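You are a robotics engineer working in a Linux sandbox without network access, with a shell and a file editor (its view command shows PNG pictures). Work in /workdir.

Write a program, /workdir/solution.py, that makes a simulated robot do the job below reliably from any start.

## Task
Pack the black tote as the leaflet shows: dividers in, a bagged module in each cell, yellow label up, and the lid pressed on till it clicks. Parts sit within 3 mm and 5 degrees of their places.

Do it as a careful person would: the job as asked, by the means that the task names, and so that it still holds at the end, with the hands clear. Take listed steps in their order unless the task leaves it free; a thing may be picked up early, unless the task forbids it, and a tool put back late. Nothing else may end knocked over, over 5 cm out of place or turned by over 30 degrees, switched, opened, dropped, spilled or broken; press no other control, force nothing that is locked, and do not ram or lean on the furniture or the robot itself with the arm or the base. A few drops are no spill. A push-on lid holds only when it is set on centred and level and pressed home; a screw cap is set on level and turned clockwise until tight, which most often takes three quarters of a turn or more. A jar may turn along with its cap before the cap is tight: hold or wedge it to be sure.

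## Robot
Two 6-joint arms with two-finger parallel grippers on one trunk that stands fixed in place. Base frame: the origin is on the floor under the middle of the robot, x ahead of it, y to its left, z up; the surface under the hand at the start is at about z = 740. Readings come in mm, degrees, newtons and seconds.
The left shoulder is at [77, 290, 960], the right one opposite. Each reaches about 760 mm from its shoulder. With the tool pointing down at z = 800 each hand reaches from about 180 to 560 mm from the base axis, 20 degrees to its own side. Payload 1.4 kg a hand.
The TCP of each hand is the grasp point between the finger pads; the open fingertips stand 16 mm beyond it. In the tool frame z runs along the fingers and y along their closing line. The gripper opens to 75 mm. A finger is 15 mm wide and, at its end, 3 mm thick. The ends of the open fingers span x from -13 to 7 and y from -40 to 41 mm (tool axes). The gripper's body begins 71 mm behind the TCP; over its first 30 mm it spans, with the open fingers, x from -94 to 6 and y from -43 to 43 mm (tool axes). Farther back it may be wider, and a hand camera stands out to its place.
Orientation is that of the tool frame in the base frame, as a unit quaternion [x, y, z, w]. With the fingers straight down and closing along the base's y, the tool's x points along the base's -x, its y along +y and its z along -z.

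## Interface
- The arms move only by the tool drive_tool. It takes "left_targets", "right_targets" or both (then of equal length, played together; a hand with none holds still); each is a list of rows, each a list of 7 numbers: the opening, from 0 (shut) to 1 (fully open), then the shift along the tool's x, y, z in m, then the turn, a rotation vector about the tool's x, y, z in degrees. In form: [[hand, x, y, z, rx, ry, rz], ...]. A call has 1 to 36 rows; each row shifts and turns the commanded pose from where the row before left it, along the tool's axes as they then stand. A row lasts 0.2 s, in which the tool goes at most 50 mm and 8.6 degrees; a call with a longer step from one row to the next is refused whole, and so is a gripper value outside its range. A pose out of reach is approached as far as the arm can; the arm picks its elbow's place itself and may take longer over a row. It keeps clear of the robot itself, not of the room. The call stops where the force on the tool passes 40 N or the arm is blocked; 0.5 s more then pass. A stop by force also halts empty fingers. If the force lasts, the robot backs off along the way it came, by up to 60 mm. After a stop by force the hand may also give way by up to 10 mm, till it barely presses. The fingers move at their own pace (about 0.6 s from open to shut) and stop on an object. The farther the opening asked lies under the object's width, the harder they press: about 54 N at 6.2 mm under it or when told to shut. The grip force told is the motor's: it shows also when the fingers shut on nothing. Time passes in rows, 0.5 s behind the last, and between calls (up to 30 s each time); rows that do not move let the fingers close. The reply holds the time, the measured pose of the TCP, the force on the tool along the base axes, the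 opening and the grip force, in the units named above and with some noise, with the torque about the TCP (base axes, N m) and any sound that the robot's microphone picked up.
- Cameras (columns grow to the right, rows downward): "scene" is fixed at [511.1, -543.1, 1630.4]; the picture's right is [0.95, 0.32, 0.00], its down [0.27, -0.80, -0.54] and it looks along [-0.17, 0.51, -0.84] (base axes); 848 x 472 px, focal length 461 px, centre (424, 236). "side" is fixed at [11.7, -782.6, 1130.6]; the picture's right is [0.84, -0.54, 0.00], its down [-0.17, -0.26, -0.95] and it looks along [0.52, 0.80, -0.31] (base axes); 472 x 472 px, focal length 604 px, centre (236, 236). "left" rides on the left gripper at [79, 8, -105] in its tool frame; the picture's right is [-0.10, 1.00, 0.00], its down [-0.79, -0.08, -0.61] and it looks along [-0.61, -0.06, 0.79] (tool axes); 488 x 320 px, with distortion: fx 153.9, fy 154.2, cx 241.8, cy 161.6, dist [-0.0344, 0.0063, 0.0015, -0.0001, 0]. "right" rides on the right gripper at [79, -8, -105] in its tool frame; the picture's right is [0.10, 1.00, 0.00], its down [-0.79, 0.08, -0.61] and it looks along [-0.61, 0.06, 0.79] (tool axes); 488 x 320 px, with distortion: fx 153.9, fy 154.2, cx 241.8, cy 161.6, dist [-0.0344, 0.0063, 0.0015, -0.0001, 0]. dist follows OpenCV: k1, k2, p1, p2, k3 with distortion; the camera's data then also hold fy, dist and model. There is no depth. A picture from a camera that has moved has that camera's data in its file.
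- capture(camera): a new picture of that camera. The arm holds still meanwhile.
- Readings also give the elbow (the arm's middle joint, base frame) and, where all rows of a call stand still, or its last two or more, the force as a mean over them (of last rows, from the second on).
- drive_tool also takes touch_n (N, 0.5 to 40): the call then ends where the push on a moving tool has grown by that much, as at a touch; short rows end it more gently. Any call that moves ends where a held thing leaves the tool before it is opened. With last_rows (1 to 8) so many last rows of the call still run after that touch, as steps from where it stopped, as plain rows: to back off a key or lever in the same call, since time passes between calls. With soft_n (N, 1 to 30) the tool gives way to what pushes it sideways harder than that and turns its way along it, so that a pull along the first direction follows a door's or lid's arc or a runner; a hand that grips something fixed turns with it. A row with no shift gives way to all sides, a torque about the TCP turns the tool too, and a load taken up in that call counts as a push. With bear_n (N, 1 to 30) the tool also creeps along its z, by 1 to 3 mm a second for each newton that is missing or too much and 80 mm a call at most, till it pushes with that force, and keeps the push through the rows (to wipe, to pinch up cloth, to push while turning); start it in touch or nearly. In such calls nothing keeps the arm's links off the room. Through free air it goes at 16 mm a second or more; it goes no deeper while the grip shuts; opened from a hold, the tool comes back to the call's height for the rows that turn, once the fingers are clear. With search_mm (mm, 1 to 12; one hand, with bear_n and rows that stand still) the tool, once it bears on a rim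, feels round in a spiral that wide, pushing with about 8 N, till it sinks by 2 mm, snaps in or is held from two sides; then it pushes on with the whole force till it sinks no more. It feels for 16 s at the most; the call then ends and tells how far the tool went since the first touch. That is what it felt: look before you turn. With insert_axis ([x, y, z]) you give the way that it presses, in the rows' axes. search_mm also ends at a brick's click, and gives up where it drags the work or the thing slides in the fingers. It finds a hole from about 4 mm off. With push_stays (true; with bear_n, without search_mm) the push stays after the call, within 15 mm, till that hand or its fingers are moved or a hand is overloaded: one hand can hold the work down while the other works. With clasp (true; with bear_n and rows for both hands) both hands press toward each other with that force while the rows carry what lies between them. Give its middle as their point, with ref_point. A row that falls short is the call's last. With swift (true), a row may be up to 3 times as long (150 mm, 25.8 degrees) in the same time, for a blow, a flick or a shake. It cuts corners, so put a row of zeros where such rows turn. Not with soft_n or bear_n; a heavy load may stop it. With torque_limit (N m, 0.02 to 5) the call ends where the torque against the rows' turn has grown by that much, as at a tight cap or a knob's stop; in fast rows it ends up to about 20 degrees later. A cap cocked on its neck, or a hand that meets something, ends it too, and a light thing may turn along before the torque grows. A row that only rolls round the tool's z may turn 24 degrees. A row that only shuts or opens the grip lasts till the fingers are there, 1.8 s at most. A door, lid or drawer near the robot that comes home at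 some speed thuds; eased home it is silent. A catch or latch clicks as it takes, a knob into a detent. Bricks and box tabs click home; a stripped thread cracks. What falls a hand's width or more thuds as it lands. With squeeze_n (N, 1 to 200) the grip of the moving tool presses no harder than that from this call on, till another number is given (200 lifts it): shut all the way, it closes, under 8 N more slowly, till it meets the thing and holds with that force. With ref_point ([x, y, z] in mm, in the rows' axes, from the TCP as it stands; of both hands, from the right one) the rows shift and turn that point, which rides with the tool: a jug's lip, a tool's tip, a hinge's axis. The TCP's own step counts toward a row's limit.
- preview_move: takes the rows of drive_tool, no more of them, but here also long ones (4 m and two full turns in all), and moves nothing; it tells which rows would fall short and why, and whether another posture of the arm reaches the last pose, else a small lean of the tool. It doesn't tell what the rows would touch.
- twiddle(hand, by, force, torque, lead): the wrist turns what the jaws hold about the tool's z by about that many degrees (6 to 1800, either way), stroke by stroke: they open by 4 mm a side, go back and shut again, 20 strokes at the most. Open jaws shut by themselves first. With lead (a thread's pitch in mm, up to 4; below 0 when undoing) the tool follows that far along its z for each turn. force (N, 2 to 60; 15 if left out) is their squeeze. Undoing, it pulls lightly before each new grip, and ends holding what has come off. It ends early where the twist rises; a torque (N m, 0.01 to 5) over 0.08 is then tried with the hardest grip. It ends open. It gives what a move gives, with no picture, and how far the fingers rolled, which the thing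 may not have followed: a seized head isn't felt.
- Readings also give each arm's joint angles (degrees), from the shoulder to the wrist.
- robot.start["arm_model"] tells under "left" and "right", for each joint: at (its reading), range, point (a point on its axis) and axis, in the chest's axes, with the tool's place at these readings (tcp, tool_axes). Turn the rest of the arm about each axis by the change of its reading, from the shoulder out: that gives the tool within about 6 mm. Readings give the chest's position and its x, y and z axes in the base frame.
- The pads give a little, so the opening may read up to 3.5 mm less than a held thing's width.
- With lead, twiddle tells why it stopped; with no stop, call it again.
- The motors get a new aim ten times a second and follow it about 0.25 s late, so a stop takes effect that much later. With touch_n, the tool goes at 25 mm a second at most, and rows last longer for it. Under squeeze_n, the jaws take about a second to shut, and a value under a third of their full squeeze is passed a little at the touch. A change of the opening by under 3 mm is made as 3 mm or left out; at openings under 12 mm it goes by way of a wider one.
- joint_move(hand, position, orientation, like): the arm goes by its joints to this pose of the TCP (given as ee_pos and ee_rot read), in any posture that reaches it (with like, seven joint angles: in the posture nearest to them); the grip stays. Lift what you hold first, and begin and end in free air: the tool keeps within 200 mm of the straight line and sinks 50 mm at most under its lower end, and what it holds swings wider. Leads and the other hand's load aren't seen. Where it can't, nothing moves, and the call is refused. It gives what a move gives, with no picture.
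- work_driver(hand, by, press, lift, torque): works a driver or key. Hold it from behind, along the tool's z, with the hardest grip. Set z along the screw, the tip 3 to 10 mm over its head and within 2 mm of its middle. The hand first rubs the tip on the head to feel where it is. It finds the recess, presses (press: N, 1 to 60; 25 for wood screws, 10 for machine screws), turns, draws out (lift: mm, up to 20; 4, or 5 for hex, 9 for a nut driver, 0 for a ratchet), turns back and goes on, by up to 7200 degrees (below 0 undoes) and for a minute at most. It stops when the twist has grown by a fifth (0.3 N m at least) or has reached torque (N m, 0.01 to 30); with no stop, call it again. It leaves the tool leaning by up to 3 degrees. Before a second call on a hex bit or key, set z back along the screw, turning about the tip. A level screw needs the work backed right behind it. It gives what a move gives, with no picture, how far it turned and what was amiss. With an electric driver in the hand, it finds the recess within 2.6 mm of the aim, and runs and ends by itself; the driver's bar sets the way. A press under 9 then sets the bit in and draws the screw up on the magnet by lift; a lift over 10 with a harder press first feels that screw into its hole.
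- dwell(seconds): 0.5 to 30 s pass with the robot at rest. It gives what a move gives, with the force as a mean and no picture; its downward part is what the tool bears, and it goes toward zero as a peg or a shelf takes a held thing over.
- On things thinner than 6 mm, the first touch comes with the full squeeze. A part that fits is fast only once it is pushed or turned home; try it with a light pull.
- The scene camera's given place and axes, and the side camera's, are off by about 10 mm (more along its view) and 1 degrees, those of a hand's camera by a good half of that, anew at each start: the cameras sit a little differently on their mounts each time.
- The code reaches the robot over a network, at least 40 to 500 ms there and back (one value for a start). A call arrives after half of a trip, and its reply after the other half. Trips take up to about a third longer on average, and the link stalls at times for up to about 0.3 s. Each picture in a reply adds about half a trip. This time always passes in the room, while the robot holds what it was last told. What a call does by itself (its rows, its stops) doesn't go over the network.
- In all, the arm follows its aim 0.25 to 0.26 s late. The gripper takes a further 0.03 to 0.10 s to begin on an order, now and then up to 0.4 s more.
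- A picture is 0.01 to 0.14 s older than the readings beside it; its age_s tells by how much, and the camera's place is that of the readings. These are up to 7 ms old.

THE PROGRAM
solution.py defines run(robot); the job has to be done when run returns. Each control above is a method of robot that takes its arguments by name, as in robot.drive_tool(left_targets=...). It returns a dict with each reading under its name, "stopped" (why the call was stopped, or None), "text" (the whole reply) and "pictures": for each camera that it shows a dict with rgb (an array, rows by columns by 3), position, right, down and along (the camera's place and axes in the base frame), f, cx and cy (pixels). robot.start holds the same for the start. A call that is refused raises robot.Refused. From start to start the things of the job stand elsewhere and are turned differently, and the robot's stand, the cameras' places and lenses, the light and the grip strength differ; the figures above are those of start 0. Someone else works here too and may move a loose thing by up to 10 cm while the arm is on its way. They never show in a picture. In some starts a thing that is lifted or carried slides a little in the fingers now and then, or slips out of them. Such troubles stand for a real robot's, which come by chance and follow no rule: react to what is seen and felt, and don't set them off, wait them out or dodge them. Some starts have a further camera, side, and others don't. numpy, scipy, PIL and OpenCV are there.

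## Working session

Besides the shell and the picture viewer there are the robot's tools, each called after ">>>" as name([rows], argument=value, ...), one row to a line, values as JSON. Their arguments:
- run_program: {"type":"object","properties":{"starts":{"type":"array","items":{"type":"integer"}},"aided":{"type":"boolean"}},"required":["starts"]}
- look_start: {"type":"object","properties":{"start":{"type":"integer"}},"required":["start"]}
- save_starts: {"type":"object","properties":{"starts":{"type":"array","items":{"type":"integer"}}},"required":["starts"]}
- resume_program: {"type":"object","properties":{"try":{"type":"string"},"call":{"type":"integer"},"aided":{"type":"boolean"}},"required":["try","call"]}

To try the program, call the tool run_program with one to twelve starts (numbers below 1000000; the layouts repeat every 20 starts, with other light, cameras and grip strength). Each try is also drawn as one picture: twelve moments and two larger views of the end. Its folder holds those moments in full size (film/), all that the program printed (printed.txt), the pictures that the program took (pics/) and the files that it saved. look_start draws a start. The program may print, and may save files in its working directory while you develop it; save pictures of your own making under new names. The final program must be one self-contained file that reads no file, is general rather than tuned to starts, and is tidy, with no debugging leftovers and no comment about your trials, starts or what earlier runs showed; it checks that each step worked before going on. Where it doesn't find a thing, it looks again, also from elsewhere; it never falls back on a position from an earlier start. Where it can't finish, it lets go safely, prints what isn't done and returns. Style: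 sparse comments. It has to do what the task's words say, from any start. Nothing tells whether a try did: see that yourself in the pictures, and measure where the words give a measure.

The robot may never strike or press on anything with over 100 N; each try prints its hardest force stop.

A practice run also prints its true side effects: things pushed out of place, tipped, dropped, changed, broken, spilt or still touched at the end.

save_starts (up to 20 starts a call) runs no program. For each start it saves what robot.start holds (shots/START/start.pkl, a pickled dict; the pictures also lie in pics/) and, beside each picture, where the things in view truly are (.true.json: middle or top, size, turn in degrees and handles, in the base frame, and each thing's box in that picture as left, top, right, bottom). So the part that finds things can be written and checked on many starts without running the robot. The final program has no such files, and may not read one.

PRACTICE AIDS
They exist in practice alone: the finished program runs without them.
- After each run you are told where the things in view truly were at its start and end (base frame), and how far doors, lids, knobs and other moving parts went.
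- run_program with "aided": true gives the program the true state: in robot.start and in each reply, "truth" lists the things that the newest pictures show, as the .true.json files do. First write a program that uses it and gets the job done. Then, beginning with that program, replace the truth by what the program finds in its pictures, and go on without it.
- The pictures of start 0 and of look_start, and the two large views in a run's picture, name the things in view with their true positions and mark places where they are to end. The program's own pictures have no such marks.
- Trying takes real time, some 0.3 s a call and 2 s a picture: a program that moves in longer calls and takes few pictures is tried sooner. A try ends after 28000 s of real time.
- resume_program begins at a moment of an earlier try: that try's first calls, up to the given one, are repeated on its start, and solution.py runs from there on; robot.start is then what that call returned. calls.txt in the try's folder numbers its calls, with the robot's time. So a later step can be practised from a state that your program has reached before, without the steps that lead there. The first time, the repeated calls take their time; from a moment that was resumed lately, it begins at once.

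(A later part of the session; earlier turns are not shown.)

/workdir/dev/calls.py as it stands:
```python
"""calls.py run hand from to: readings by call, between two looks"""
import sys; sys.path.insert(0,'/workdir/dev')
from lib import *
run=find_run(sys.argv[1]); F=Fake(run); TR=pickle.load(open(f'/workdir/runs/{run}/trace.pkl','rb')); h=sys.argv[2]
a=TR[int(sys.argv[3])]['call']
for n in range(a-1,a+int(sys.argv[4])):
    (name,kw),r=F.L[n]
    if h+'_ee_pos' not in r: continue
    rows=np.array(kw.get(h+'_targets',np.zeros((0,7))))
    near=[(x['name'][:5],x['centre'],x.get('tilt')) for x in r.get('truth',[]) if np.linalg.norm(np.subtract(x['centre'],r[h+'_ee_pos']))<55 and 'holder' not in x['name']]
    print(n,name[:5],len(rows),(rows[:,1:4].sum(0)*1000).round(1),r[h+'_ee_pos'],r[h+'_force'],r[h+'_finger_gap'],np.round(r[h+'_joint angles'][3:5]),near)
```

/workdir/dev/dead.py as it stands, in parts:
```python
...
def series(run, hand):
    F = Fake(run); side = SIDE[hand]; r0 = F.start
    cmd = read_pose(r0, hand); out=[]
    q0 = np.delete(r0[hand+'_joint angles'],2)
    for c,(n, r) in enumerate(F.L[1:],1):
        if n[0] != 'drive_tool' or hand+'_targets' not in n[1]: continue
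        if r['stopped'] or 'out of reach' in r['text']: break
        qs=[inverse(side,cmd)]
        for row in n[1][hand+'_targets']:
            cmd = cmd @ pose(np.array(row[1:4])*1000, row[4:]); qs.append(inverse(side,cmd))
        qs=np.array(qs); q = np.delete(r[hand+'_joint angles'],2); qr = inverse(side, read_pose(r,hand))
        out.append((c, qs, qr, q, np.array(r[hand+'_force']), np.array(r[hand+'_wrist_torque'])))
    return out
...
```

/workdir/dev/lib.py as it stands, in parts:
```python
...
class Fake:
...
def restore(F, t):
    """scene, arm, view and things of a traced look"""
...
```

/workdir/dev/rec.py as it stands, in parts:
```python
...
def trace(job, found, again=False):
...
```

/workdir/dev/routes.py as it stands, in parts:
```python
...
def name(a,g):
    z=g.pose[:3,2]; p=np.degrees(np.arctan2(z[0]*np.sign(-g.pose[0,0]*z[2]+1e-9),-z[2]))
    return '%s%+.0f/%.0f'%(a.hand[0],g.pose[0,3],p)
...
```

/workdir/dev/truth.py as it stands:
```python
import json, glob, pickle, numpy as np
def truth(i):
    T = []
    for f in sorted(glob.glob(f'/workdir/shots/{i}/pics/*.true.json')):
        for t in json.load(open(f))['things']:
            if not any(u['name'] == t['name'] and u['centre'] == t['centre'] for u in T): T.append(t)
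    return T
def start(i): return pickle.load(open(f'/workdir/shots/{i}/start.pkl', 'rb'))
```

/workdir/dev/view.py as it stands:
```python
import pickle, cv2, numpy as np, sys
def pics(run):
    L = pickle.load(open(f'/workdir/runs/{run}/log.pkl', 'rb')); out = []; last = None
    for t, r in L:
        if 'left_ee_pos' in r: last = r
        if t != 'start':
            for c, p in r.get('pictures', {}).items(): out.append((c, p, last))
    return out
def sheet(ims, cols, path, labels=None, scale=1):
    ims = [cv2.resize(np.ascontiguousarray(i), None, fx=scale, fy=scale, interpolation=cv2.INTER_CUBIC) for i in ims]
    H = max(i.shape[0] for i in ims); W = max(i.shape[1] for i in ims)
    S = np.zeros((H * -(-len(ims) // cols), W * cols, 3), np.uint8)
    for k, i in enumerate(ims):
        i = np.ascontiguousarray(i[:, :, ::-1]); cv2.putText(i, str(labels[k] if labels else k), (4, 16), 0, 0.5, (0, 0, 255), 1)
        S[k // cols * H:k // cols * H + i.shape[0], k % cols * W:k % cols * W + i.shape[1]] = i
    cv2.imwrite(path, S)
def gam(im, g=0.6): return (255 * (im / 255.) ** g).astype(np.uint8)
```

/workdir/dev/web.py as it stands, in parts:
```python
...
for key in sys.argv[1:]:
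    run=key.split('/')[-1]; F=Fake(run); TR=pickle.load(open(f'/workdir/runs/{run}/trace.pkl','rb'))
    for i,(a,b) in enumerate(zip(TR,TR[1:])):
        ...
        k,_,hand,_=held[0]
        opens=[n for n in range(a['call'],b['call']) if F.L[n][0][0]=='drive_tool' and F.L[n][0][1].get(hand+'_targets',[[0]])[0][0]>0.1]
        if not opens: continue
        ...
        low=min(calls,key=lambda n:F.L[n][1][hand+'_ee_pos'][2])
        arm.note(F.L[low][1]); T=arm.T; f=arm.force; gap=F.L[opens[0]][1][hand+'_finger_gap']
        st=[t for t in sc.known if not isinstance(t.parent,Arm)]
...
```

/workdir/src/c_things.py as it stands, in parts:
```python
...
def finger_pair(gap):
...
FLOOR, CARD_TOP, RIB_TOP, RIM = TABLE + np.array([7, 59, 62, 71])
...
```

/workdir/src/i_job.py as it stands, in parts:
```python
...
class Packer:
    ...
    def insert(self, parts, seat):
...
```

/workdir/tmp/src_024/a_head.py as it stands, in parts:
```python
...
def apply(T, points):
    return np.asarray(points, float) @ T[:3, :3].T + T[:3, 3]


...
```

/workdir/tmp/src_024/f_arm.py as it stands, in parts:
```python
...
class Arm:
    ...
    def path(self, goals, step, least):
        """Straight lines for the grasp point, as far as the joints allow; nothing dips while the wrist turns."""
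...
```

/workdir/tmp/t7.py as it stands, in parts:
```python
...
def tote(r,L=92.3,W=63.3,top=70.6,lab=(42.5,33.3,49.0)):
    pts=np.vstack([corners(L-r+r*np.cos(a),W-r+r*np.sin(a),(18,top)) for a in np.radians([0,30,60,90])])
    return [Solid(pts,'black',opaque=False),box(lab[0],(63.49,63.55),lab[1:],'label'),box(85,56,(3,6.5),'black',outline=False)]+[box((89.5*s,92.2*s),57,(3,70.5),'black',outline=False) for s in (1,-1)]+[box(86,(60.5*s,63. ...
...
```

```bash
cd /workdir && python3 dev/calls.py 030_start69 right 151 32 | cut -c1-200; python3 - <<'E'
import sys; sys.path.insert(0,'/workdir/dev')
from lib import *
F=Fake('030_start69')
for n in range(630,670):
    (name,kw),r=F.L[n]
    if 'truth' in r: print(n,name[:4],[x['centre'][:2]+[x['yaw']] for x in r['truth'] if 'black tote' in x['name']],end=' | ')
E
```

```text
644 drive 3 [-0.1 -1.1 -1.1] [485.2, -13.9, 825.8] [0.9, 0.7, -0.1] 19.9 [44. 77.] [('bagge', [486.0, -13.0, 796.0], 1)]
645 drive 3 [-0.1 -0.8 -0.7] [485.4, -14.3, 824.8] [-0.8, -0.1, 0.0] 19.9 [44. 77.] [('bagge', [486.0, -13.0, 796.0], 1)]
646 drive 3 [-0.6 -0.3 -1.5] [484.7, -14.4, 824.8] [-2.4, -0.6, -1.5] 19.9 [44. 77.] [('bagge', [486.0, -14.0, 795.0], 1)]
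647 drive 3 [ 0.7 -0.7 -1.8] [485.0, -14.6, 825.2] [0.1, -0.2, -0.8] 19.9 [44. 77.] [('bagge', [486.0, -14.0, 796.0], 1)]
648 drive 3 [-0.2 -0.4 -0.8] [485.0, -14.6, 825.2] [-0.2, 0.1, -0.4] 19.9 [44. 77.] [('bagge', [486.0, -14.0, 796.0], 1)]
649 dwell 0 [0. 0. 0.] [485.7, -15.8, 825.2] [-4.1, -3.2, -0.1] 19.9 [44. 77.] [('bagge', [486.0, -14.0, 796.0], 1)]
652 drive 3 [-1.4  0.1 -0.6] [485.2, -15.2, 826.3] [3.1, 0.7, -0.2] 19.9 [44. 77.] [('bagge', [486.0, -14.0, 797.0], 1)]
653 drive 3 [ 0.2 -0.8  0.6] [485.3, -15.5, 826.2] [1.8, 1.5, -0.5] 19.9 [44. 77.] [('bagge', [486.0, -14.0, 797.0], 1)]
654 drive 3 [-0.5  0.2 -0.1] [485.2, -15.5, 826.2] [2.2, 1.4, -1.0] 19.9 [44. 77.] [('bagge', [486.0, -14.0, 797.0], 1)]
655 drive 3 [-0.3 -0.2 -0.1] [483.7, -16.3, 827.8] [-0.9, -0.7, -0.3] 19.9 [44. 78.] [('bagge', [484.0, -16.0, 798.0], 0)]
656 drive 3 [ 0.4  0.6 -0.3] [482.4, -16.2, 828.5] [1.9, -0.5, 0.0] 19.9 [44. 78.] [('bagge', [482.0, -15.0, 799.0], 0)]
657 dwell 0 [0. 0. 0.] [482.4, -16.2, 828.5] [1.6, 0.8, -0.7] 19.9 [44. 78.] [('bagge', [482.0, -15.0, 799.0], 0)]
660 drive 3 [ 0.7  1.3 -0.3] [483.5, -15.3, 830.5] [6.4, 3.4, 0.1] 19.9 [43. 78.] [('bagge', [483.0, -15.0, 800.0], 0)]
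661 drive 3 [0.3 0.8 1.2] [483.7, -15.1, 830.0] [1.0, 0.6, -0.4] 19.9 [43. 78.] [('bagge', [484.0, -14.0, 800.0], 0)]
662 drive 3 [0.1 0.5 1.2] [484.4, -15.1, 828.0] [1.6, 0.9, -0.4] 19.9 [44. 77.] [('bagge', [485.0, -15.0, 798.0], 0)]
663 drive 3 [ 0.3  0.1 -0.1] [484.5, -15.0, 828.0] [-0.7, 1.2, -0.1] 19.9 [44. 77.] [('bagge', [485.0, -15.0, 798.0], 0)]
664 drive 3 [ 0.4  0.3 -0.5] [484.5, -15.3, 825.8] [1.6, 0.7, 0.0] 19.9 [45. 76.] [('bagge', [485.0, -15.0, 796.0], 1)]
665 dwell 0 [0. 0. 0.] [484.5, -15.4, 825.7] [1.6, 0.2, 0.4] 19.9 [45. 76.] [('bagge', [485.0, -15.0, 796.0], 1)]
668 drive 2 [0. 0. 0.] [486.1, -14.4, 826.7] [0.2, 0.0, -0.4] 24.1 [44. 76.] [('bagge', [485.0, -15.0, 776.0], 0)]
669 drive 2 [ -0.4   0.3 -22.6] [484.8, -14.4, 846.6] [-0.6, -0.8, -0.8] 24.1 [40. 81.] []
670 drive 1 [ 0.8 -0.1 -4.7] [486.6, -13.0, 855.6] [-1.3, -0.2, 0.0] 45.1 [38. 82.] []
671 dwell 0 [0. 0. 0.] [486.6, -13.0, 855.6] [0.6, -0.7, -0.7] 45.1 [38. 82.] []
674 dwell 0 [0. 0. 0.] [486.6, -12.9, 855.7] [-1.1, -0.8, 0.5] 45.1 [38. 82.] []
630 driv [[531.0, 30.0, -90.0]] | 631 driv [[531.0, 30.0, -90.0]] | 632 dwel [[531.0, 30.0, -90.0]] | 633 capt [[531.0, 30.0, -90.0]] | 634 capt [[531.0, 30.0, -90.0]] | 635 driv [[531.0, 30.0, -90.0]] | 636 driv [[531.0, 30.0, -90.0]] | 637 driv [[531.0, 30.0, -90.0]] | 638 driv [[531.0, 30.0, -90.0]] | 639 driv [[531.0, 30.0, -90.0]] | 640 driv [[531.0, 30.0, -90.0]] | 641 dwel [[531.0, 30.0, -90.0]] | 642 capt [[531.0, 30.0, -90.0]] | 643 capt [[531.0, 30.0, -90.0]] | 644 driv [[531.0, 30.0, -90.0]] | 645 driv [[531.0, 30.0, -90.0]] | 646 driv [[531.0, 30.0, -90.0]] | 647 driv [[531.0, 30.0, -90.0]] | 648 driv [[531.0, 30.0, -90.0]] | 649 dwel [[531.0, 30.0, -90.0]] | 650 capt [[531.0, 30.0, -90.0]] | 651 capt [[531.0, 30.0, -90.0]] | 652 driv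 [[531.0, 30.0, -90.0]] | 653 driv [[531.0, 30.0, -90.0]] | 654 driv [[531.0, 30.0, -90.0]] | 655 driv [[531.0, 30.0, -90.0]] | 656 driv [[531.0, 30.0, -90.0]] | 657 dwel [[531.0, 30.0, -90.0]] | 658 capt [[531.0, 30.0, -90.0]] | 659 capt [[531.0, 30.0, -90.0]] | 660 driv [[531.0, 30.0, -90.0]] | 661 driv [[531.0, 30.0, -90.0]] | 662 driv [[531.0, 30.0, -90.0]] | 663 driv [[531.0, 30.0, -90.0]] | 664 driv [[531.0, 30.0, -90.0]] | 665 dwel [[531.0, 30.0, -90.0]] | 666 capt [[531.0, 30.0, -90.0]] | 667 capt [[531.0, 30.0, -90.0]] | 668 driv [[529.0, 30.0, -90.0]] | 669 driv [[529.0, 30.0, -90.0]] | 
```

```bash
cd /workdir && cat > dev/tips.py <<'E'
"""tips.py runs: at each module's release: tips over the rim, and how the hand and the tote moved (outward +)"""
import sys; sys.path.insert(0,'/workdir/dev')
from lib import *
rows=[]
for key in sys.argv[1:]:
    run=key.split('/')[-1]
    try: F=Fake(run); TR=pickle.load(open(f'/workdir/runs/{run}/trace.pkl','rb'))
    except Exception: continue
    for i,(a,b) in enumerate(zip(TR,TR[1:])):
        held=[x for x in a['things'] if x[2] and x[0]>8]
        if not held or any(x[2] for x in b['things']): continue
        k,T,h,_=held[0]; tote=[x for x in a['things'] if x[0]==1][0][1]
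        opens=[n for n in range(a['call'],b['call']) if F.L[n][0][0]=='drive_tool' and F.L[n][0][1].get(h+'_targets',[[0]])[0][0]>0.1]
        if not opens or opens[0]!=a['call']+1: continue
        n=opens[0]; r0,r1=F.L[n-3][1],F.L[n][1]
        if 'truth' not in r1 or h+'_ee_pos' not in r0: continue
        sc,arm,v=restore(F,a); arm=[x for x in sc.arms if x.hand==h][0]
        d=apply(T,[0,0,29])-tote[:3,3]; s=np.sign(d[0])
        if abs(d[0])<30 or abs(d[0])>52: continue
        P=np.vstack([apply(arm.T,x.points) for x in finger_pair(24)]); P=P[(P[:,0]-T[0,3])*s>5]
        g=lambda r,nm:min([x for x in r['truth'] if nm in x['name']],key=lambda x:np.linalg.norm((x['centre']-T[:3,3])[:2]))
        try: t0,t1,m0,m1=[g(r,nm) for nm in('black tote','module') for r in (r0,r1)]
        except ValueError: continue
        dh=np.subtract(r1[h+'_ee_pos'],r0[h+'_ee_pos'])
        rows.append((P[:,2].min()-RIM,f"{run}:{i} {h[0]} out {abs(d[0]):.1f} len {abs(d[1]):.1f} h {T[2,3]-FLOOR:.0f} pitch {np.degrees(np.arccos(-arm.T[2,2])):.0f} | hand {dh[0]*s:+.1f} {dh[2]:+.1f} tote {(t1['centre'][0]-t0['centre'][0])*s:+.0f} module {(m1['centre'][0]-m0['centre'][0])*s:+.0f} tilt {m0['tilt']} before {(m0['centre'][0]-t0['centre'][0])*s:.0f} end {(m1['centre'][0]-t1['centre'][0])*s:.0f}"))
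for z,t in sorted(rows): print('%.1f'%z,t)
E
python3 dev/tips.py runs/02* runs/030*
```

```text
-7.2 024_start37:181 r out 42.7 len 44.8 h 16 pitch 40 | hand +0.3 +0.3 tote +0 module +3 tilt 7 before 43 end 46
-6.7 020_start168:117 r out 46.1 len 43.8 h 20 pitch 40 | hand -2.1 -1.6 tote +2 module +0 tilt 1 before 46 end 44
-5.9 024_start6:111 r out 45.2 len 42.9 h 19 pitch 40 | hand -1.1 +2.2 tote +1 module +0 tilt 0 before 45 end 44
-5.4 030_start77:127 r out 42.1 len 45.0 h 13 pitch 57 | hand +3.6 +1.5 tote +1 module +2 tilt 5 before 43 end 44
-3.7 024_start48:129 r out 45.9 len 44.0 h 21 pitch 40 | hand -2.0 -0.5 tote +1 module -1 tilt 1 before 45 end 43
-1.4 020_start17:115 r out 45.3 len 44.8 h 20 pitch 58 | hand +1.5 +4.0 tote +0 module +3 tilt 4 before 43 end 46
0.0 030_start68:117 r out 45.7 len 43.7 h 25 pitch 40 | hand -0.1 -0.3 tote +0 module +0 tilt 1 before 45 end 45
0.1 020_start168:103 r out 46.8 len 44.1 h 19 pitch 35 | hand -2.0 +0.2 tote +2 module -0 tilt 0 before 47 end 45
0.3 020_start28:57 l out 45.4 len 43.7 h 15 pitch 48 | hand +0.4 +0.3 tote +0 module +0 tilt 1 before 45 end 45
0.4 020_start17:163 r out 46.4 len 44.0 h 19 pitch 57 | hand -3.1 +1.7 tote +1 module -1 tilt 3 before 45 end 43
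1.3 020_start41:56 r out 45.4 len 44.0 h 19 pitch 11 | hand -1.5 -1.1 tote +0 module +0 tilt 1 before 45 end 45
1.3 030_start66:123 r out 47.0 len 43.1 h 20 pitch 53 | hand -3.0 +0.0 tote +0 module +0 tilt 1 before 46 end 46
1.4 020_start168:57 l out 45.8 len 44.0 h 20 pitch 50 | hand -0.2 +0.3 tote +0 module +0 tilt 0 before 44 end 44
1.5 030_start65:109 r out 45.9 len 44.4 h 22 pitch 10 | hand -0.2 +0.2 tote +0 module -1 tilt 0 before 47 end 46
1.8 030_start69:157 r out 45.0 len 45.3 h 20 pitch 0 | hand -1.6 +1.0 tote +2 module -0 tilt 1 before 46 end 44
1.8 024_start37:227 r out 46.4 len 43.4 h 21 pitch 57 | hand -1.0 +0.0 tote -0 module -0 tilt 1 before 46 end 46
1.9 024_start48:115 r out 48.5 len 44.4 h 20 pitch 35 | hand -0.7 +0.2 tote -0 module -0 tilt 1 before 48 end 48
2.0 024_start6:91 r out 46.6 len 43.4 h 20 pitch 35 | hand -0.4 +1.9 tote +1 module +1 tilt 0 before 46 end 46
2.0 024_start2:102 r out 46.2 len 44.2 h 20 pitch 28 | hand -0.1 +0.2 tote -0 module -0 tilt 0 before 47 end 47
2.0 030_start74:70 r out 45.2 len 43.6 h 18 pitch 50 | hand +0.2 +0.2 tote +1 module -1 tilt 0 before 45 end 43
2.0 020_start17:101 r out 45.1 len 44.5 h 19 pitch 10 | hand -0.1 -0.2 tote -0 module +2 tilt 2 before 46 end 48
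2.4 030_start68:105 r out 46.9 len 44.0 h 21 pitch 35 | hand +0.3 +0.4 tote -0 module -0 tilt 0 before 47 end 47
2.5 024_start9:189 r out 47.1 len 42.6 h 21 pitch 66 | hand +0.4 -0.5 tote +0 module -1 tilt 1 before 46 end 45
2.7 030_start69:59 l out 44.7 len 44.1 h 21 pitch 44 | hand +2.8 +3.8 tote +0 module -2 tilt 3 before 45 end 43
2.8 030_start74:168 r out 45.4 len 43.9 h 21 pitch 10 | hand -1.0 -0.4 tote +1 module +1 tilt 0 before 46 end 46
3.1 030_start77:107 r out 45.5 len 44.4 h 24 pitch 10 | hand +1.3 -1.4 tote -0 module +1 tilt 0 before 46 end 47
3.2 024_start9:177 r out 47.6 len 42.6 h 21 pitch 42 | hand -0.5 +0.5 tote -0 module -0 tilt 0 before 47 end 47
3.2 024_start9:61 l out 45.3 len 44.7 h 20 pitch 31 | hand -2.8 -0.9 tote +0 module +2 tilt 5 before 43 end 45
3.2 030_start74:130 r out 45.9 len 44.0 h 23 pitch 30 | hand -0.2 +0.1 tote +0 module +0 tilt 0 before 45 end 45
3.3 024_start2:118 r out 46.0 len 44.1 h 23 pitch 35 | hand +1.2 -0.2 tote +0 module +0 tilt 0 before 46 end 46
3.3 024_start2:158 r out 46.4 len 43.7 h 20 pitch 10 | hand -0.3 +0.2 tote -0 module -0 tilt 0 before 47 end 47
3.3 030_start65:151 r out 45.2 len 44.0 h 22 pitch 10 | hand +4.6 +0.1 tote -0 module -1 tilt 1 before 45 end 44
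3.3 024_start6:55 l out 45.8 len 45.0 h 23 pitch 66 | hand -0.6 -0.4 tote +0 module +0 tilt 1 before 46 end 46
3.4 020_start17:63 r out 44.9 len 43.4 h 18 pitch 58 | hand +1.0 -0.1 tote +0 module +5 tilt 7 before 45 end 50
3.5 024_start2:60 l out 46.4 len 43.5 h 22 pitch 28 | hand -0.2 -0.5 tote +0 module +0 tilt 0 before 46 end 46
3.6 030_start69:95 r out 47.5 len 42.9 h 23 pitch 43 | hand -0.8 -0.4 tote -0 module -0 tilt 0 before 47 end 47
3.9 024_start9:233 r out 44.3 len 45.0 h 21 pitch 0 | hand +0.8 +0.6 tote -0 module -2 tilt 1 before 45 end 43
3.9 030_start69:109 r out 47.2 len 42.8 h 23 pitch 66 | hand +0.9 -0.1 tote +0 module +0 tilt 0 before 46 end 46
4.1 024_start37:65 r out 42.5 len 44.2 h 21 pitch 58 | hand -0.2 +0.3 tote +0 module +3 tilt 6 before 43 end 46
4.1 030_start68:161 r out 45.7 len 44.4 h 19 pitch 28 | hand -1.0 +0.0 tote -0 module -0 tilt 0 before 46 end 46
4.2 030_start68:65 l out 45.1 len 44.0 h 22 pitch 50 | hand +5.6 +1.2 tote +0 module -1 tilt 1 before 45 end 44
4.2 024_start48:67 l out 46.8 len 44.4 h 21 pitch 50 | hand -1.6 -0.8 tote +0 module +0 tilt 1 before 46 end 46
4.5 030_start66:171 r out 45.7 len 44.3 h 18 pitch 20 | hand -3.5 +3.1 tote -0 module -1 tilt 5 before 44 end 43
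4.9 030_start74:112 r out 45.8 len 44.4 h 24 pitch 10 | hand +0.6 -0.3 tote -0 module +1 tilt 0 before 46 end 47
5.0 030_start66:61 l out 44.6 len 44.0 h 29 pitch 64 | hand +2.6 +0.6 tote +0 module +0 tilt 1 before 45 end 45
5.1 024_start37:109 r out 45.0 len 43.0 h 23 pitch 11 | hand +2.4 -2.7 tote -0 module -0 tilt 0 before 45 end 45
5.2 030_start77:201 r out 46.3 len 43.6 h 25 pitch 57 | hand -0.2 -0.8 tote -0 module -1 tilt 1 before 46 end 45
5.3 030_start65:53 r out 46.3 len 44.1 h 22 pitch 20 | hand +0.0 -0.2 tote +0 module +0 tilt 0 before 45 end 45
5.3 024_start6:151 r out 44.6 len 44.7 h 20 pitch 17 | hand +4.7 +0.0 tote -0 module -0 tilt 1 before 45 end 45
5.8 024_start48:169 r out 45.4 len 43.9 h 24 pitch 10 | hand -3.2 +3.6 tote -0 module -0 tilt 1 before 46 end 46
5.9 030_start65:95 r out 45.4 len 44.6 h 25 pitch 0 | hand -0.2 +0.0 tote -0 module -0 tilt 1 before 45 end 45
6.1 030_start66:103 r out 46.5 len 43.6 h 24 pitch 35 | hand -0.1 -0.1 tote -0 module -0 tilt 0 before 46 end 46
7.0 030_start77:61 r out 43.0 len 43.2 h 23 pitch 57 | hand +0.1 -2.0 tote +0 module +5 tilt 6 before 43 end 48
```

```bash
cd /workdir && cat > dev/calls2.py <<'E'
"""calls2.py run:look n: the n calls up to the release after this look; commanded shift summed in base axes"""
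import sys; sys.path.insert(0,'/workdir/dev')
from lib import *
run,i=sys.argv[1].split(':'); F=Fake(run); TR=pickle.load(open(f'/workdir/runs/{run}/trace.pkl','rb')); t=TR[int(i)]
k,T,h,_=[x for x in t['things'] if x[2]][0]; a=t['call']; cum=np.zeros(3); first=None; print(sys.argv[1],h)
for n in range(a-int(sys.argv[2]),a+3):
    (name,kw),r=F.L[n]
    if h+'_ee_pos' not in r or name=='dwell': continue
    rows=np.array(kw.get(h+'_targets',np.zeros((0,7)))); R=Rotation.from_quat(r[h+'_ee_rot']).as_matrix(); p=np.array(r[h+'_ee_pos'])
    if first is None: first=p
    else: cum+=R@rows[:,1:4].sum(0)*1000
    g=lambda nm:min([x for x in r['truth'] if nm in x['name']],key=lambda x:np.linalg.norm((x['centre']-T[:3,3])[:2]))
    m,tt=g('module'),g('black tote')
    print(n,'cmd',cum.round(1),'went',(p-first).round(1),'F',r[h+'_force'],'M',r[h+'_wrist_torque'],r[h+'_finger_gap'],'mod',np.subtract(m['centre'],tt['centre']),m['yaw'],m['tilt'],tt['centre'][:2])
E
for k in 030_start65:151 024_start6:151 030_start68:65; do python3 dev/calls2.py $k 48; done | cut -c1-200
```

```text
030_start65:151 right
600 cmd [0. 0. 0.] went [0. 0. 0.] F [2.8, -1.0, 0.3] M [-0.05, 0.07, -0.04] 42.1 mod [-16. -43.  -1.] -90.0 0 [479.0, -121.0]
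601 cmd [0. 0. 0.] went [-0.1  1.4 -0.4] F [-1.1, 0.8, 0.4] M [-0.03, -0.01, 0.02] 20.2 mod [-16. -43.  -1.] -90.0 0 [479.0, -121.0]
602 cmd [ 0.9  1.5 83.7] went [-1.4  4.  77.1] F [-0.9, 0.3, -0.8] M [0.0, -0.02, 0.02] 20.2 mod [-16. -43.  -1.] -90.0 0 [479.0, -121.0]
603 cmd [107.4 315.7  97.4] went [ 60.3 330.7  84. ] F [-1.6, -0.4, -1.4] M [0.01, -0.01, 0.03] 20.2 mod [-45. -43.  82.] -90.0 1 [479.0, -121.0]
607 cmd [106.2 315.5  89.3] went [ 60.5 330.7  77.1] F [-0.8, 0.3, 1.0] M [0.04, 0.04, 0.01] 20.2 mod [-46. -43.  76.] -90.0 1 [479.0, -121.0]
608 cmd [106.6 315.5  80.9] went [ 60.1 330.8  69. ] F [-1.2, -0.7, -0.2] M [-0.02, 0.02, 0.02] 20.2 mod [-46. -44.  68.] -90.0 1 [479.0, -121.0]
612 cmd [107.  315.8  74.5] went [ 60.  330.9  62.5] F [0.9, 0.9, 0.5] M [0.02, 0.02, -0.01] 20.2 mod [-46. -44.  61.] -90.0 1 [479.0, -121.0]
613 cmd [107.3 316.1  68.6] went [ 60.9 331.3  56.8] F [0.1, -0.4, 0.8] M [0.01, 0.04, -0.02] 20.2 mod [-45. -43.  55.] -90.0 1 [479.0, -121.0]
614 cmd [107.3 316.2  62.9] went [ 61.4 331.5  51.9] F [0.8, 0.2, 0.8] M [-0.02, 0.05, -0.02] 20.2 mod [-45. -43.  50.] -90.0 1 [479.0, -121.0]
615 cmd [106.8 316.1  56.5] went [ 61.4 331.3  44.8] F [-0.6, -0.2, 0.4] M [0.03, 0.04, 0.03] 20.2 mod [-45. -43.  44.] -90.0 1 [479.0, -121.0]
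616 cmd [107.  315.5  51.9] went [ 61.6 330.4  41. ] F [3.2, 1.8, 0.0] M [0.04, 0.06, -0.03] 20.2 mod [-45. -43.  39.] -90.0 1 [479.0, -121.0]
620 cmd [106.3 315.8  45.5] went [ 61.6 331.5  34.3] F [0.6, 0.2, 0.5] M [-0.04, -0.02, -0.01] 20.2 mod [-45. -43.  33.] -90.0 0 [479.0, -121.0]
621 cmd [106.2 316.   39.6] went [ 61.3 331.8  28.9] F [0.1, -0.2, 0.8] M [0.01, 0.03, 0.01] 20.2 mod [-45. -43.  28.] -90.0 1 [479.0, -121.0]
622 cmd [105.7 316.1  33.8] went [ 61.2 332.   22.8] F [0.4, -0.2, 0.8] M [0.03, 0.04, 0.02] 20.2 mod [-45. -43.  22.] -90.0 1 [479.0, -121.0]
623 cmd [104.9 315.9  33.2] went [ 61.1 331.5  21.5] F [0.9, 0.4, 0.7] M [0.02, 0.05, -0.02] 20.2 mod [-45. -43.  20.] -90.0 1 [479.0, -121.0]
624 cmd [104.5 315.6  32.8] went [ 60.9 331.8  20.9] F [1.0, 0.5, 0.1] M [0.02, 0.03, -0.04] 20.2 mod [-45. -43.  19.] -90.0 1 [479.0, -121.0]
625 cmd [104.6 315.4  33.3] went [ 60.5 331.4  20.8] F [-0.1, -0.1, -0.4] M [0.03, -0.04, 0.0] 20.2 mod [-45. -43.  19.] -90.0 1 [479.0, -121.0]
629 cmd [103.6 314.6  34.4] went [ 60.6 331.3  21. ] F [1.1, 0.0, 0.1] M [0.01, -0.01, -0.04] 20.2 mod [-45. -43.  19.] -90.0 1 [479.0, -121.0]
630 cmd [103.3 314.2  34.8] went [ 60.9 331.1  20.8] F [1.7, 0.9, -1.0] M [0.02, -0.02, -0.04] 20.2 mod [-45. -43.  19.] -90.0 1 [479.0, -121.0]
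631 cmd [103.  313.7  35.3] went [ 60.8 330.4  22.7] F [-0.7, -0.6, -0.6] M [0.01, -0.02, -0.07] 20.2 mod [-45. -43.  21.] -90.0 1 [479.0, -121.0]
632 cmd [102.5 312.9  35.4] went [ 60.8 330.4  22.7] F [0.5, 0.0, -0.2] M [0.01, -0.02, -0.03] 20.2 mod [-45. -43.  21.] -90.0 1 [479.0, -121.0]
633 cmd [102.1 312.5  35.5] went [ 60.9 330.   22.8] F [0.4, 0.5, -1.1] M [0.04, -0.08, -0.04] 20.2 mod [-45. -43.  21.] -90.0 1 [479.0, -121.0]
637 cmd [101.4 311.8  35.7] went [ 60.9 330.   23. ] F [2.6, 1.2, 0.5] M [0.0, 0.02, 0.0] 20.2 mod [-45. -43.  21.] -90.0 1 [479.0, -121.0]
638 cmd [100.5 311.2  35.4] went [ 60.7 329.1  22.1] F [0.7, 1.0, -0.8] M [0.01, -0.02, -0.04] 20.2 mod [-45. -44.  21.] -90.0 1 [479.0, -121.0]
639 cmd [ 99.7 311.6  35. ] went [ 60.6 329.4  22.1] F [0.3, 0.3, 0.1] M [0.02, -0.05, -0.01] 20.2 mod [-45. -44.  21.] -90.0 1 [479.0, -121.0]
640 cmd [ 98.9 312.   34.6] went [ 60.4 329.6  21.9] F [2.2, 1.3, -0.5] M [0.02, 0.01, -0.05] 20.2 mod [-45. -44.  20.] -90.0 1 [479.0, -121.0]
641 cmd [ 98.7 312.5  34.4] went [ 60.3 329.8  21.9] F [2.1, 0.6, 0.7] M [0.01, 0.0, -0.05] 20.2 mod [-45. -44.  20.] -90.0 1 [479.0, -121.0]
645 cmd [ 97.7 312.4  34.2] went [ 60.  329.5  21.9] F [0.1, 0.0, -0.7] M [0.03, -0.11, -0.06] 20.2 mod [-45. -44.  21.] -90.0 1 [479.0, -121.0]
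649 cmd [ 97.7 312.4  34.2] went [ 55.4 328.4  22. ] F [-0.2, 0.5, 0.5] M [0.04, -0.05, -0.01] 24.1 mod [-44. -45.  -1.] -90.0 0 [479.0, -121.0]
650 cmd [ 94.5 311.3  61. ] went [ 44.5 325.6  44.5] F [0.8, -1.1, -1.2] M [0.02, -0.02, -0.01] 24.1 mod [-44. -45.  -1.] -90.0 0 [479.0, -121.0]
024_start6:151 right
625 cmd [0. 0. 0.] went [0. 0. 0.] F [5.5, -0.4, 0.4] M [0.0, 0.02, -0.02] 42.4 mod [-16. -43.  -1.] -90.0 0 [531.0, 30.0]
626 cmd [-1.1  0.1 -0.5] went [-3.6  0.3 -6.7] F [7.9, 0.7, -0.7] M [-0.04, 0.07, -0.04] 42.4 mod [-16. -43.  -1.] -90.0 0 [531.0, 30.0]
627 cmd [-0.2 -0.3  2.2] went [-1.4  1.3 -0.4] F [2.7, -0.1, -0.1] M [0.04, 0.03, 0.06] 42.4 mod [-16. -43.  -1.] -90.0 0 [531.0, 30.0]
628 cmd [-0.2 -0.3  2.2] went [-3.6 -0.1 -2.8] F [4.2, 0.2, 1.3] M [0.02, 0.03, 0.0] 20.6 mod [-16. -43.  -1.] -90.0 0 [531.0, 30.0]
629 cmd [-10.4   1.3  83.7] went [-11.1   0.2  72.5] F [2.0, -0.1, -0.6] M [-0.02, -0.01, 0.04] 20.5 mod [-16. -43.  -1.] -90.0 0 [531.0, 30.0]
630 cmd [-207.4  -89.5   64.8] went [-114.4  359.6   78.6] F [2.8, 0.8, 0.3] M [-0.01, 0.01, 0.01] 20.0 mod [-46. -46.  73.] 89.0 3 [531.0, 30.0]
635 cmd [-208.3  -88.6   57.8] went [-114.8  361.7   78. ] F [0.0, -0.6, -0.2] M [0.01, -0.01, 0.0] 20.0 mod [-45. -44.  73.] 90.0 3 [531.0, 30.0]
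636 cmd [-208.5  -87.4   51.7] went [-114.8  363.2   73.4] F [-2.9, -1.6, -0.2] M [-0.02, 0.07, 0.02] 20.0 mod [-45. -43.  68.] 90.0 2 [531.0, 30.0]
640 cmd [-209.2  -87.4   45.7] went [-114.9  362.8   66. ] F [0.6, -0.1, -0.4] M [0.04, 0.01, -0.01] 20.0 mod [-45. -44.  61.] 90.0 2 [531.0, 30.0]
641 cmd [-209.3  -88.    39.4] went [-115.4  363.    59.4] F [-1.1, -0.2, -0.8] M [0.01, 0.01, 0.01] 20.0 mod [-46. -44.  54.] 90.0 2 [531.0, 30.0]
642 cmd [-209.5  -87.4   33.2] went [-114.9  364.3   52.8] F [3.8, 2.4, 0.4] M [0.01, 0.04, 0.0] 20.0 mod [-45. -43.  47.] 90.0 2 [531.0, 30.0]
643 cmd [-209.6  -87.7   27.2] went [-114.   363.1   45.5] F [-2.6, -1.5, 0.1] M [-0.06, 0.04, -0.01] 20.0 mod [-45. -43.  40.] 90.0 2 [531.0, 30.0]
647 cmd [-210.1  -88.    21.7] went [-114.8  364.1   40.3] F [2.8, 2.3, 0.6] M [-0.04, 0.0, 0.02] 20.0 mod [-45. -43.  35.] 90.0 2 [531.0, 30.0]
648 cmd [-210.2  -88.    16. ] went [-114.5  363.5   36.6] F [-0.9, -1.4, -0.8] M [-0.02, 0.0, 0.02] 20.0 mod [-45. -43.  32.] 90.0 2 [531.0, 30.0]
649 cmd [-210.4  -88.7    9.9] went [-114.1  363.1   31.6] F [0.9, -0.1, 0.1] M [-0.02, 0.02, -0.04] 20.0 mod [-45. -43.  27.] 90.0 2 [531.0, 30.0]
650 cmd [-210.4  -89.2    4. ] went [-114.1  363.    25.4] F [0.8, 0.1, 0.5] M [-0.05, 0.01, -0.03] 20.0 mod [-45. -43.  20.] 90.0 1 [531.0, 30.0]
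651 cmd [-210.4  -89.3    2.2] went [-113.8  362.3   22.2] F [2.7, 1.1, 1.2] M [-0.05, 0.06, -0.01] 20.0 mod [-45. -43.  17.] 90.0 2 [531.0, 30.0]
652 cmd [-210.5  -90.2    2. ] went [-114.2  362.6   21.9] F [0.5, -0.1, -0.1] M [0.05, -0.01, -0.01] 20.0 mod [-45. -43.  17.] 90.0 2 [531.0, 30.0]
653 cmd [-210.9  -90.4    2.7] went [-114.2  362.    22.5] F [-2.2, -1.1, -0.1] M [0.0, -0.1, -0.01] 20.0 mod [-45. -44.  17.] 90.0 1 [531.0, 30.0]
657 cmd [-212.2  -89.9    2.4] went [-114.9  363.1   22.5] F [1.5, 0.4, 0.2] M [0.02, -0.01, 0.0] 20.0 mod [-45. -44.  17.] 90.0 1 [531.0, 30.0]
658 cmd [-213.3  -89.3    2.1] went [-115.2  363.3   19.8] F [1.4, 0.6, 0.4] M [-0.01, 0.05, 0.0] 20.0 mod [-45. -44.  15.] 90.0 1 [531.0, 30.0]
659 cmd [-213.9  -88.9    4. ] went [-115.2  363.2   22.9] F [0.1, 0.3, -0.5] M [0.03, -0.02, 0.01] 20.0 mod [-46. -44.  17.] 90.0 1 [531.0, 30.0]
660 cmd [-214.   -88.7    4.6] went [-115.2  363.2   22.9] F [-0.1, -2.2, -1.2] M [0.02, -0.05, 0.03] 20.0 mod [-46. -44.  17.] 90.0 1 [531.0, 30.0]
661 cmd [-214.7  -88.7    4.6] went [-115.5  363.3   23.8] F [2.1, -0.6, 0.1] M [0.05, 0.0, -0.04] 20.0 mod [-45. -45.  19.] 90.0 1 [531.0, 30.0]
665 cmd [-215.7  -87.1    4.9] went [-115.8  363.5   23.7] F [0.4, -0.6, 0.1] M [0.0, 0.02, -0.01] 20.0 mod [-46. -44.  19.] 90.0 1 [531.0, 30.0]
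666 cmd [-216.1  -86.5    5. ] went [-115.6  363.9   23.7] F [1.9, 0.7, 0.6] M [0.01, 0.03, 0.01] 20.0 mod [-45. -44.  19.] 90.0 1 [531.0, 30.0]
667 cmd [-216.5  -86.4    5.1] went [-115.9  364.    22.3] F [2.9, 0.6, -0.9] M [0.0, -0.01, -0.02] 20.0 mod [-46. -44.  17.] 90.0 1 [531.0, 30.0]
668 cmd [-217.2  -86.3    5. ] went [-116.   364.    22.2] F [2.9, 1.8, -0.4] M [-0.01, -0.02, 0.01] 20.0 mod [-45. -44.  17.] 90.0 1 [530.0, 30.0]
669 cmd [-217.5  -86.1    5.4] went [-116.3  363.8   24. ] F [-1.2, -0.6, -1.2] M [0.03, -0.05, -0.06] 20.0 mod [-45. -44.  19.] 90.0 1 [530.0, 30.0]
673 cmd [-217.5  -86.1    5.4] went [-121.1  362.6   24. ] F [-0.6, -1.3, -0.6] M [-0.01, -0.03, 0.0] 24.0 mod [-45. -43.  -1.] 90.0 0 [530.0, 30.0]
674 cmd [-221.   -87.6   31.7] went [-126.4  361.3   46.8] F [-3.3, -2.2, -0.4] M [-0.01, -0.08, 0.01] 24.0 mod [-45. -43.  -1.] 90.0 0 [530.0, 30.0]
030_start68:65 left
274 cmd [0. 0. 0.] went [0. 0. 0.] F [-0.8, 0.3, 0.3] M [0.04, 0.01, 0.03] 20.1 mod [47. 45. 69.] -90.0 0 [531.0, 30.0]
275 cmd [ 0.   0.3 -2.4] went [-0.1  0.2 -2.5] F [0.7, -0.6, -0.1] M [0.06, 0.03, 0.0] 20.1 mod [47. 45. 66.] -90.0 0 [531.0, 30.0]
279 cmd [-0.2  0.6 -8.7] went [ -1.    0.6 -13. ] F [2.0, -0.3, -0.7] M [0.02, 0.02, 0.02] 20.1 mod [46. 45. 56.] -90.0 1 [531.0, 30.0]
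280 cmd [ -0.2   0.5 -15. ] went [ -2.7   0.1 -27.6] F [3.4, -0.3, 0.7] M [0.03, 0.05, -0.01] 20.1 mod [44. 44. 41.] -90.0 1 [531.0, 30.0]
281 cmd [  0.8   0.5 -18.6] went [ -1.8   0.1 -27.7] F [-0.4, -0.4, -0.3] M [0.04, 0.0, 0.01] 20.1 mod [45. 44. 41.] -90.0 0 [531.0, 30.0]
282 cmd [  1.4   0.7 -21.1] went [ -1.8  -0.3 -28. ] F [-1.4, -0.4, -0.2] M [0.06, -0.01, -0.02] 20.1 mod [45. 44. 41.] -90.0 0 [531.0, 30.0]
283 cmd [  1.6   0.6 -23.6] went [ -1.7   0.  -31.5] F [1.4, -0.2, 0.3] M [0.04, 0.04, 0.01] 20.1 mod [45. 44. 37.] -90.0 0 [531.0, 30.0]
287 cmd [  1.9   1.2 -29. ] went [ -1.5   0.5 -33.9] F [0.9, -0.2, 0.0] M [0.02, 0.04, 0.0] 20.1 mod [45. 44. 35.] -90.0 0 [531.0, 30.0]
288 cmd [  1.8   0.8 -34.8] went [ -1.9  -0.1 -39.5] F [1.5, 0.0, 1.0] M [0.03, 0.03, -0.01] 20.1 mod [45. 44. 30.] -90.0 0 [531.0, 30.0]
289 cmd [  1.4   0.3 -41.3] went [ -2.9  -1.8 -45.8] F [6.0, -1.0, -0.1] M [0.02, 0.0, -0.05] 20.1 mod [45. 44. 23.] -90.0 0 [531.0, 30.0]
290 cmd [  1.4  -1.  -45. ] went [ -2.9  -1.6 -48.2] F [0.4, 0.4, 1.5] M [0.04, 0.03, -0.04] 20.1 mod [45. 44. 22.] -90.0 1 [531.0, 30.0]
291 cmd [  1.6  -1.  -45.2] went [ -2.6  -1.6 -50.7] F [-2.9, 1.6, -0.8] M [0.0, -0.02, -0.03] 20.1 mod [45. 44. 19.] -90.0 1 [531.0, 30.0]
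292 cmd [  1.9  -1.3 -44.5] went [ -2.2  -1.3 -52.2] F [1.3, -0.1, -0.2] M [0.0, 0.05, 0.01] 20.1 mod [45. 43. 17.] -90.0 1 [531.0, 30.0]
293 cmd [  2.1  -1.1 -43.2] went [ -2.5  -1.7 -52.2] F [0.7, 0.5, 0.1] M [0.03, 0.03, -0.02] 20.1 mod [45. 43. 17.] -90.0 1 [531.0, 30.0]
294 cmd [  2.1  -1.3 -41.9] went [ -2.5  -1.7 -52. ] F [-0.1, 0.7, -1.7] M [0.01, 0.03, -0.03] 20.1 mod [45. 43. 17.] -90.0 1 [531.0, 30.0]
295 cmd [  2.6  -1.4 -40.1] went [ -2.8  -1.9 -50.8] F [2.7, -0.8, 0.5] M [0.0, 0.07, -0.01] 20.1 mod [45. 43. 18.] -90.0 0 [531.0, 30.0]
299 cmd [  3.3  -0.5 -39.1] went [ -2.4  -0.7 -47.9] F [-2.4, 0.3, -0.3] M [0.01, 0.0, 0.0] 20.1 mod [45. 43. 21.] -91.0 0 [531.0, 30.0]
300 cmd [  4.4   0.5 -39.2] went [ -1.7  -0.4 -44.8] F [-2.9, -0.2, -0.6] M [0.05, 0.01, -0.04] 20.1 mod [45. 43. 24.] -91.0 0 [531.0, 30.0]
301 cmd [  5.1   1.6 -42.1] went [ -1.6  -0.3 -45.6] F [-1.2, -0.8, 0.8] M [0.0, 0.04, -0.06] 20.1 mod [45. 42. 24.] -90.0 1 [531.0, 30.0]
302 cmd [  4.9   1.9 -44.3] went [ -1.6  -0.7 -47.1] F [0.4, 0.0, 0.5] M [0.01, 0.05, -0.05] 19.9 mod [45. 42. 23.] -90.0 1 [531.0, 30.0]
303 cmd [  5.1   2.1 -45.7] went [ -1.7  -0.3 -49.8] F [0.0, 0.4, 0.5] M [0.01, 0.03, -0.03] 19.9 mod [45. 42. 20.] -90.0 1 [531.0, 30.0]
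307 cmd [  5.6   2.9 -45.6] went [ -1.7  -0.2 -50.4] F [-3.6, -0.6, 0.4] M [0.0, -0.01, -0.05] 19.9 mod [45. 43. 19.] -90.0 1 [531.0, 30.0]
308 cmd [  6.1   3.5 -45.7] went [ -1.7  -0.2 -50.4] F [-3.5, 0.1, 0.8] M [-0.02, -0.04, -0.04] 19.9 mod [45. 43. 19.] -90.0 1 [531.0, 30.0]
309 cmd [  6.6   4.1 -45.8] went [ -1.6   0.2 -50.8] F [-2.1, 0.7, 0.4] M [0.02, -0.01, -0.03] 19.9 mod [45. 43. 19.] -90.0 1 [531.0, 30.0]
310 cmd [  7.1   5.  -45.5] went [ -1.7   0.4 -54.5] F [-5.5, 0.8, 0.0] M [0.0, -0.03, 0.0] 19.9 mod [45. 43. 15.] -90.0 1 [531.0, 30.0]
311 cmd [  7.2   4.9 -42. ] went [ -1.7   0.8 -52.4] F [-3.5, 0.4, -1.4] M [-0.03, 0.0, -0.03] 19.9 mod [45. 44. 17.] -90.0 1 [531.0, 30.0]
315 cmd [  8.2   5.  -40.4] went [ -1.5   0.9 -50.5] F [2.7, -0.8, 0.3] M [0.02, 0.03, -0.01] 19.9 mod [45. 44. 18.] -90.0 1 [531.0, 30.0]
316 cmd [  8.1   5.1 -40.5] went [ -1.5   1.  -50.5] F [0.6, -0.3, -0.7] M [-0.01, 0.06, -0.04] 19.9 mod [45. 44. 18.] -90.0 1 [531.0, 30.0]
317 cmd [  8.8   5.  -40. ] went [ -1.5   1.4 -48.8] F [-3.8, 0.6, -0.9] M [-0.02, 0.0, -0.05] 19.9 mod [45. 44. 20.] -90.0 1 [531.0, 30.0]
318 cmd [  9.1   5.1 -40. ] went [ -1.4   1.3 -50.3] F [2.0, 0.0, -0.1] M [-0.03, 0.08, -0.04] 19.9 mod [45. 44. 19.] -90.0 1 [531.0, 30.0]
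319 cmd [  9.4   4.8 -40.1] went [ -1.5   1.1 -49.1] F [-4.0, 0.4, -1.8] M [0.0, -0.01, -0.03] 19.9 mod [45. 44. 20.] -90.0 1 [531.0, 30.0]
323 cmd [  9.4   4.8 -40.1] went [  4.1   0.2 -47.9] F [-0.4, -0.2, -0.4] M [-0.03, 0.02, -0.04] 23.9 mod [44. 43. -1.] -91.0 0 [531.0, 30.0]
324 cmd [ 13.8   4.  -19.8] went [ 11.8   1.5 -27.8] F [-3.9, 0.0, -1.1] M [-0.01, -0.01, 0.0] 23.9 mod [44. 43. -1.] -91.0 0 [531.0, 30.0]
```

```bash
cd /workdir && cat > tmp/t.py <<'E'
import cv2,numpy as np
u=cv2.imread('tmp/u5.png')[0:760,230:770]
u=cv2.resize(u,None,fx=2,fy=2,interpolation=cv2.INTER_CUBIC)
for x in range(250,770,50): u[::6,(x-230)*2]=(255,0,0); cv2.putText(u,str(x),((x-230)*2+2,1510),0,0.5,(255,0,0),1)
for y in range(50,760,50): u[y*2,::6]=(255,0,0); cv2.putText(u,str(y),(2,y*2-2),0,0.5,(255,0,0),1)
cv2.imwrite('tmp/a.png',u)
E
python3 tmp/t.py
```

```text
(no output)
```

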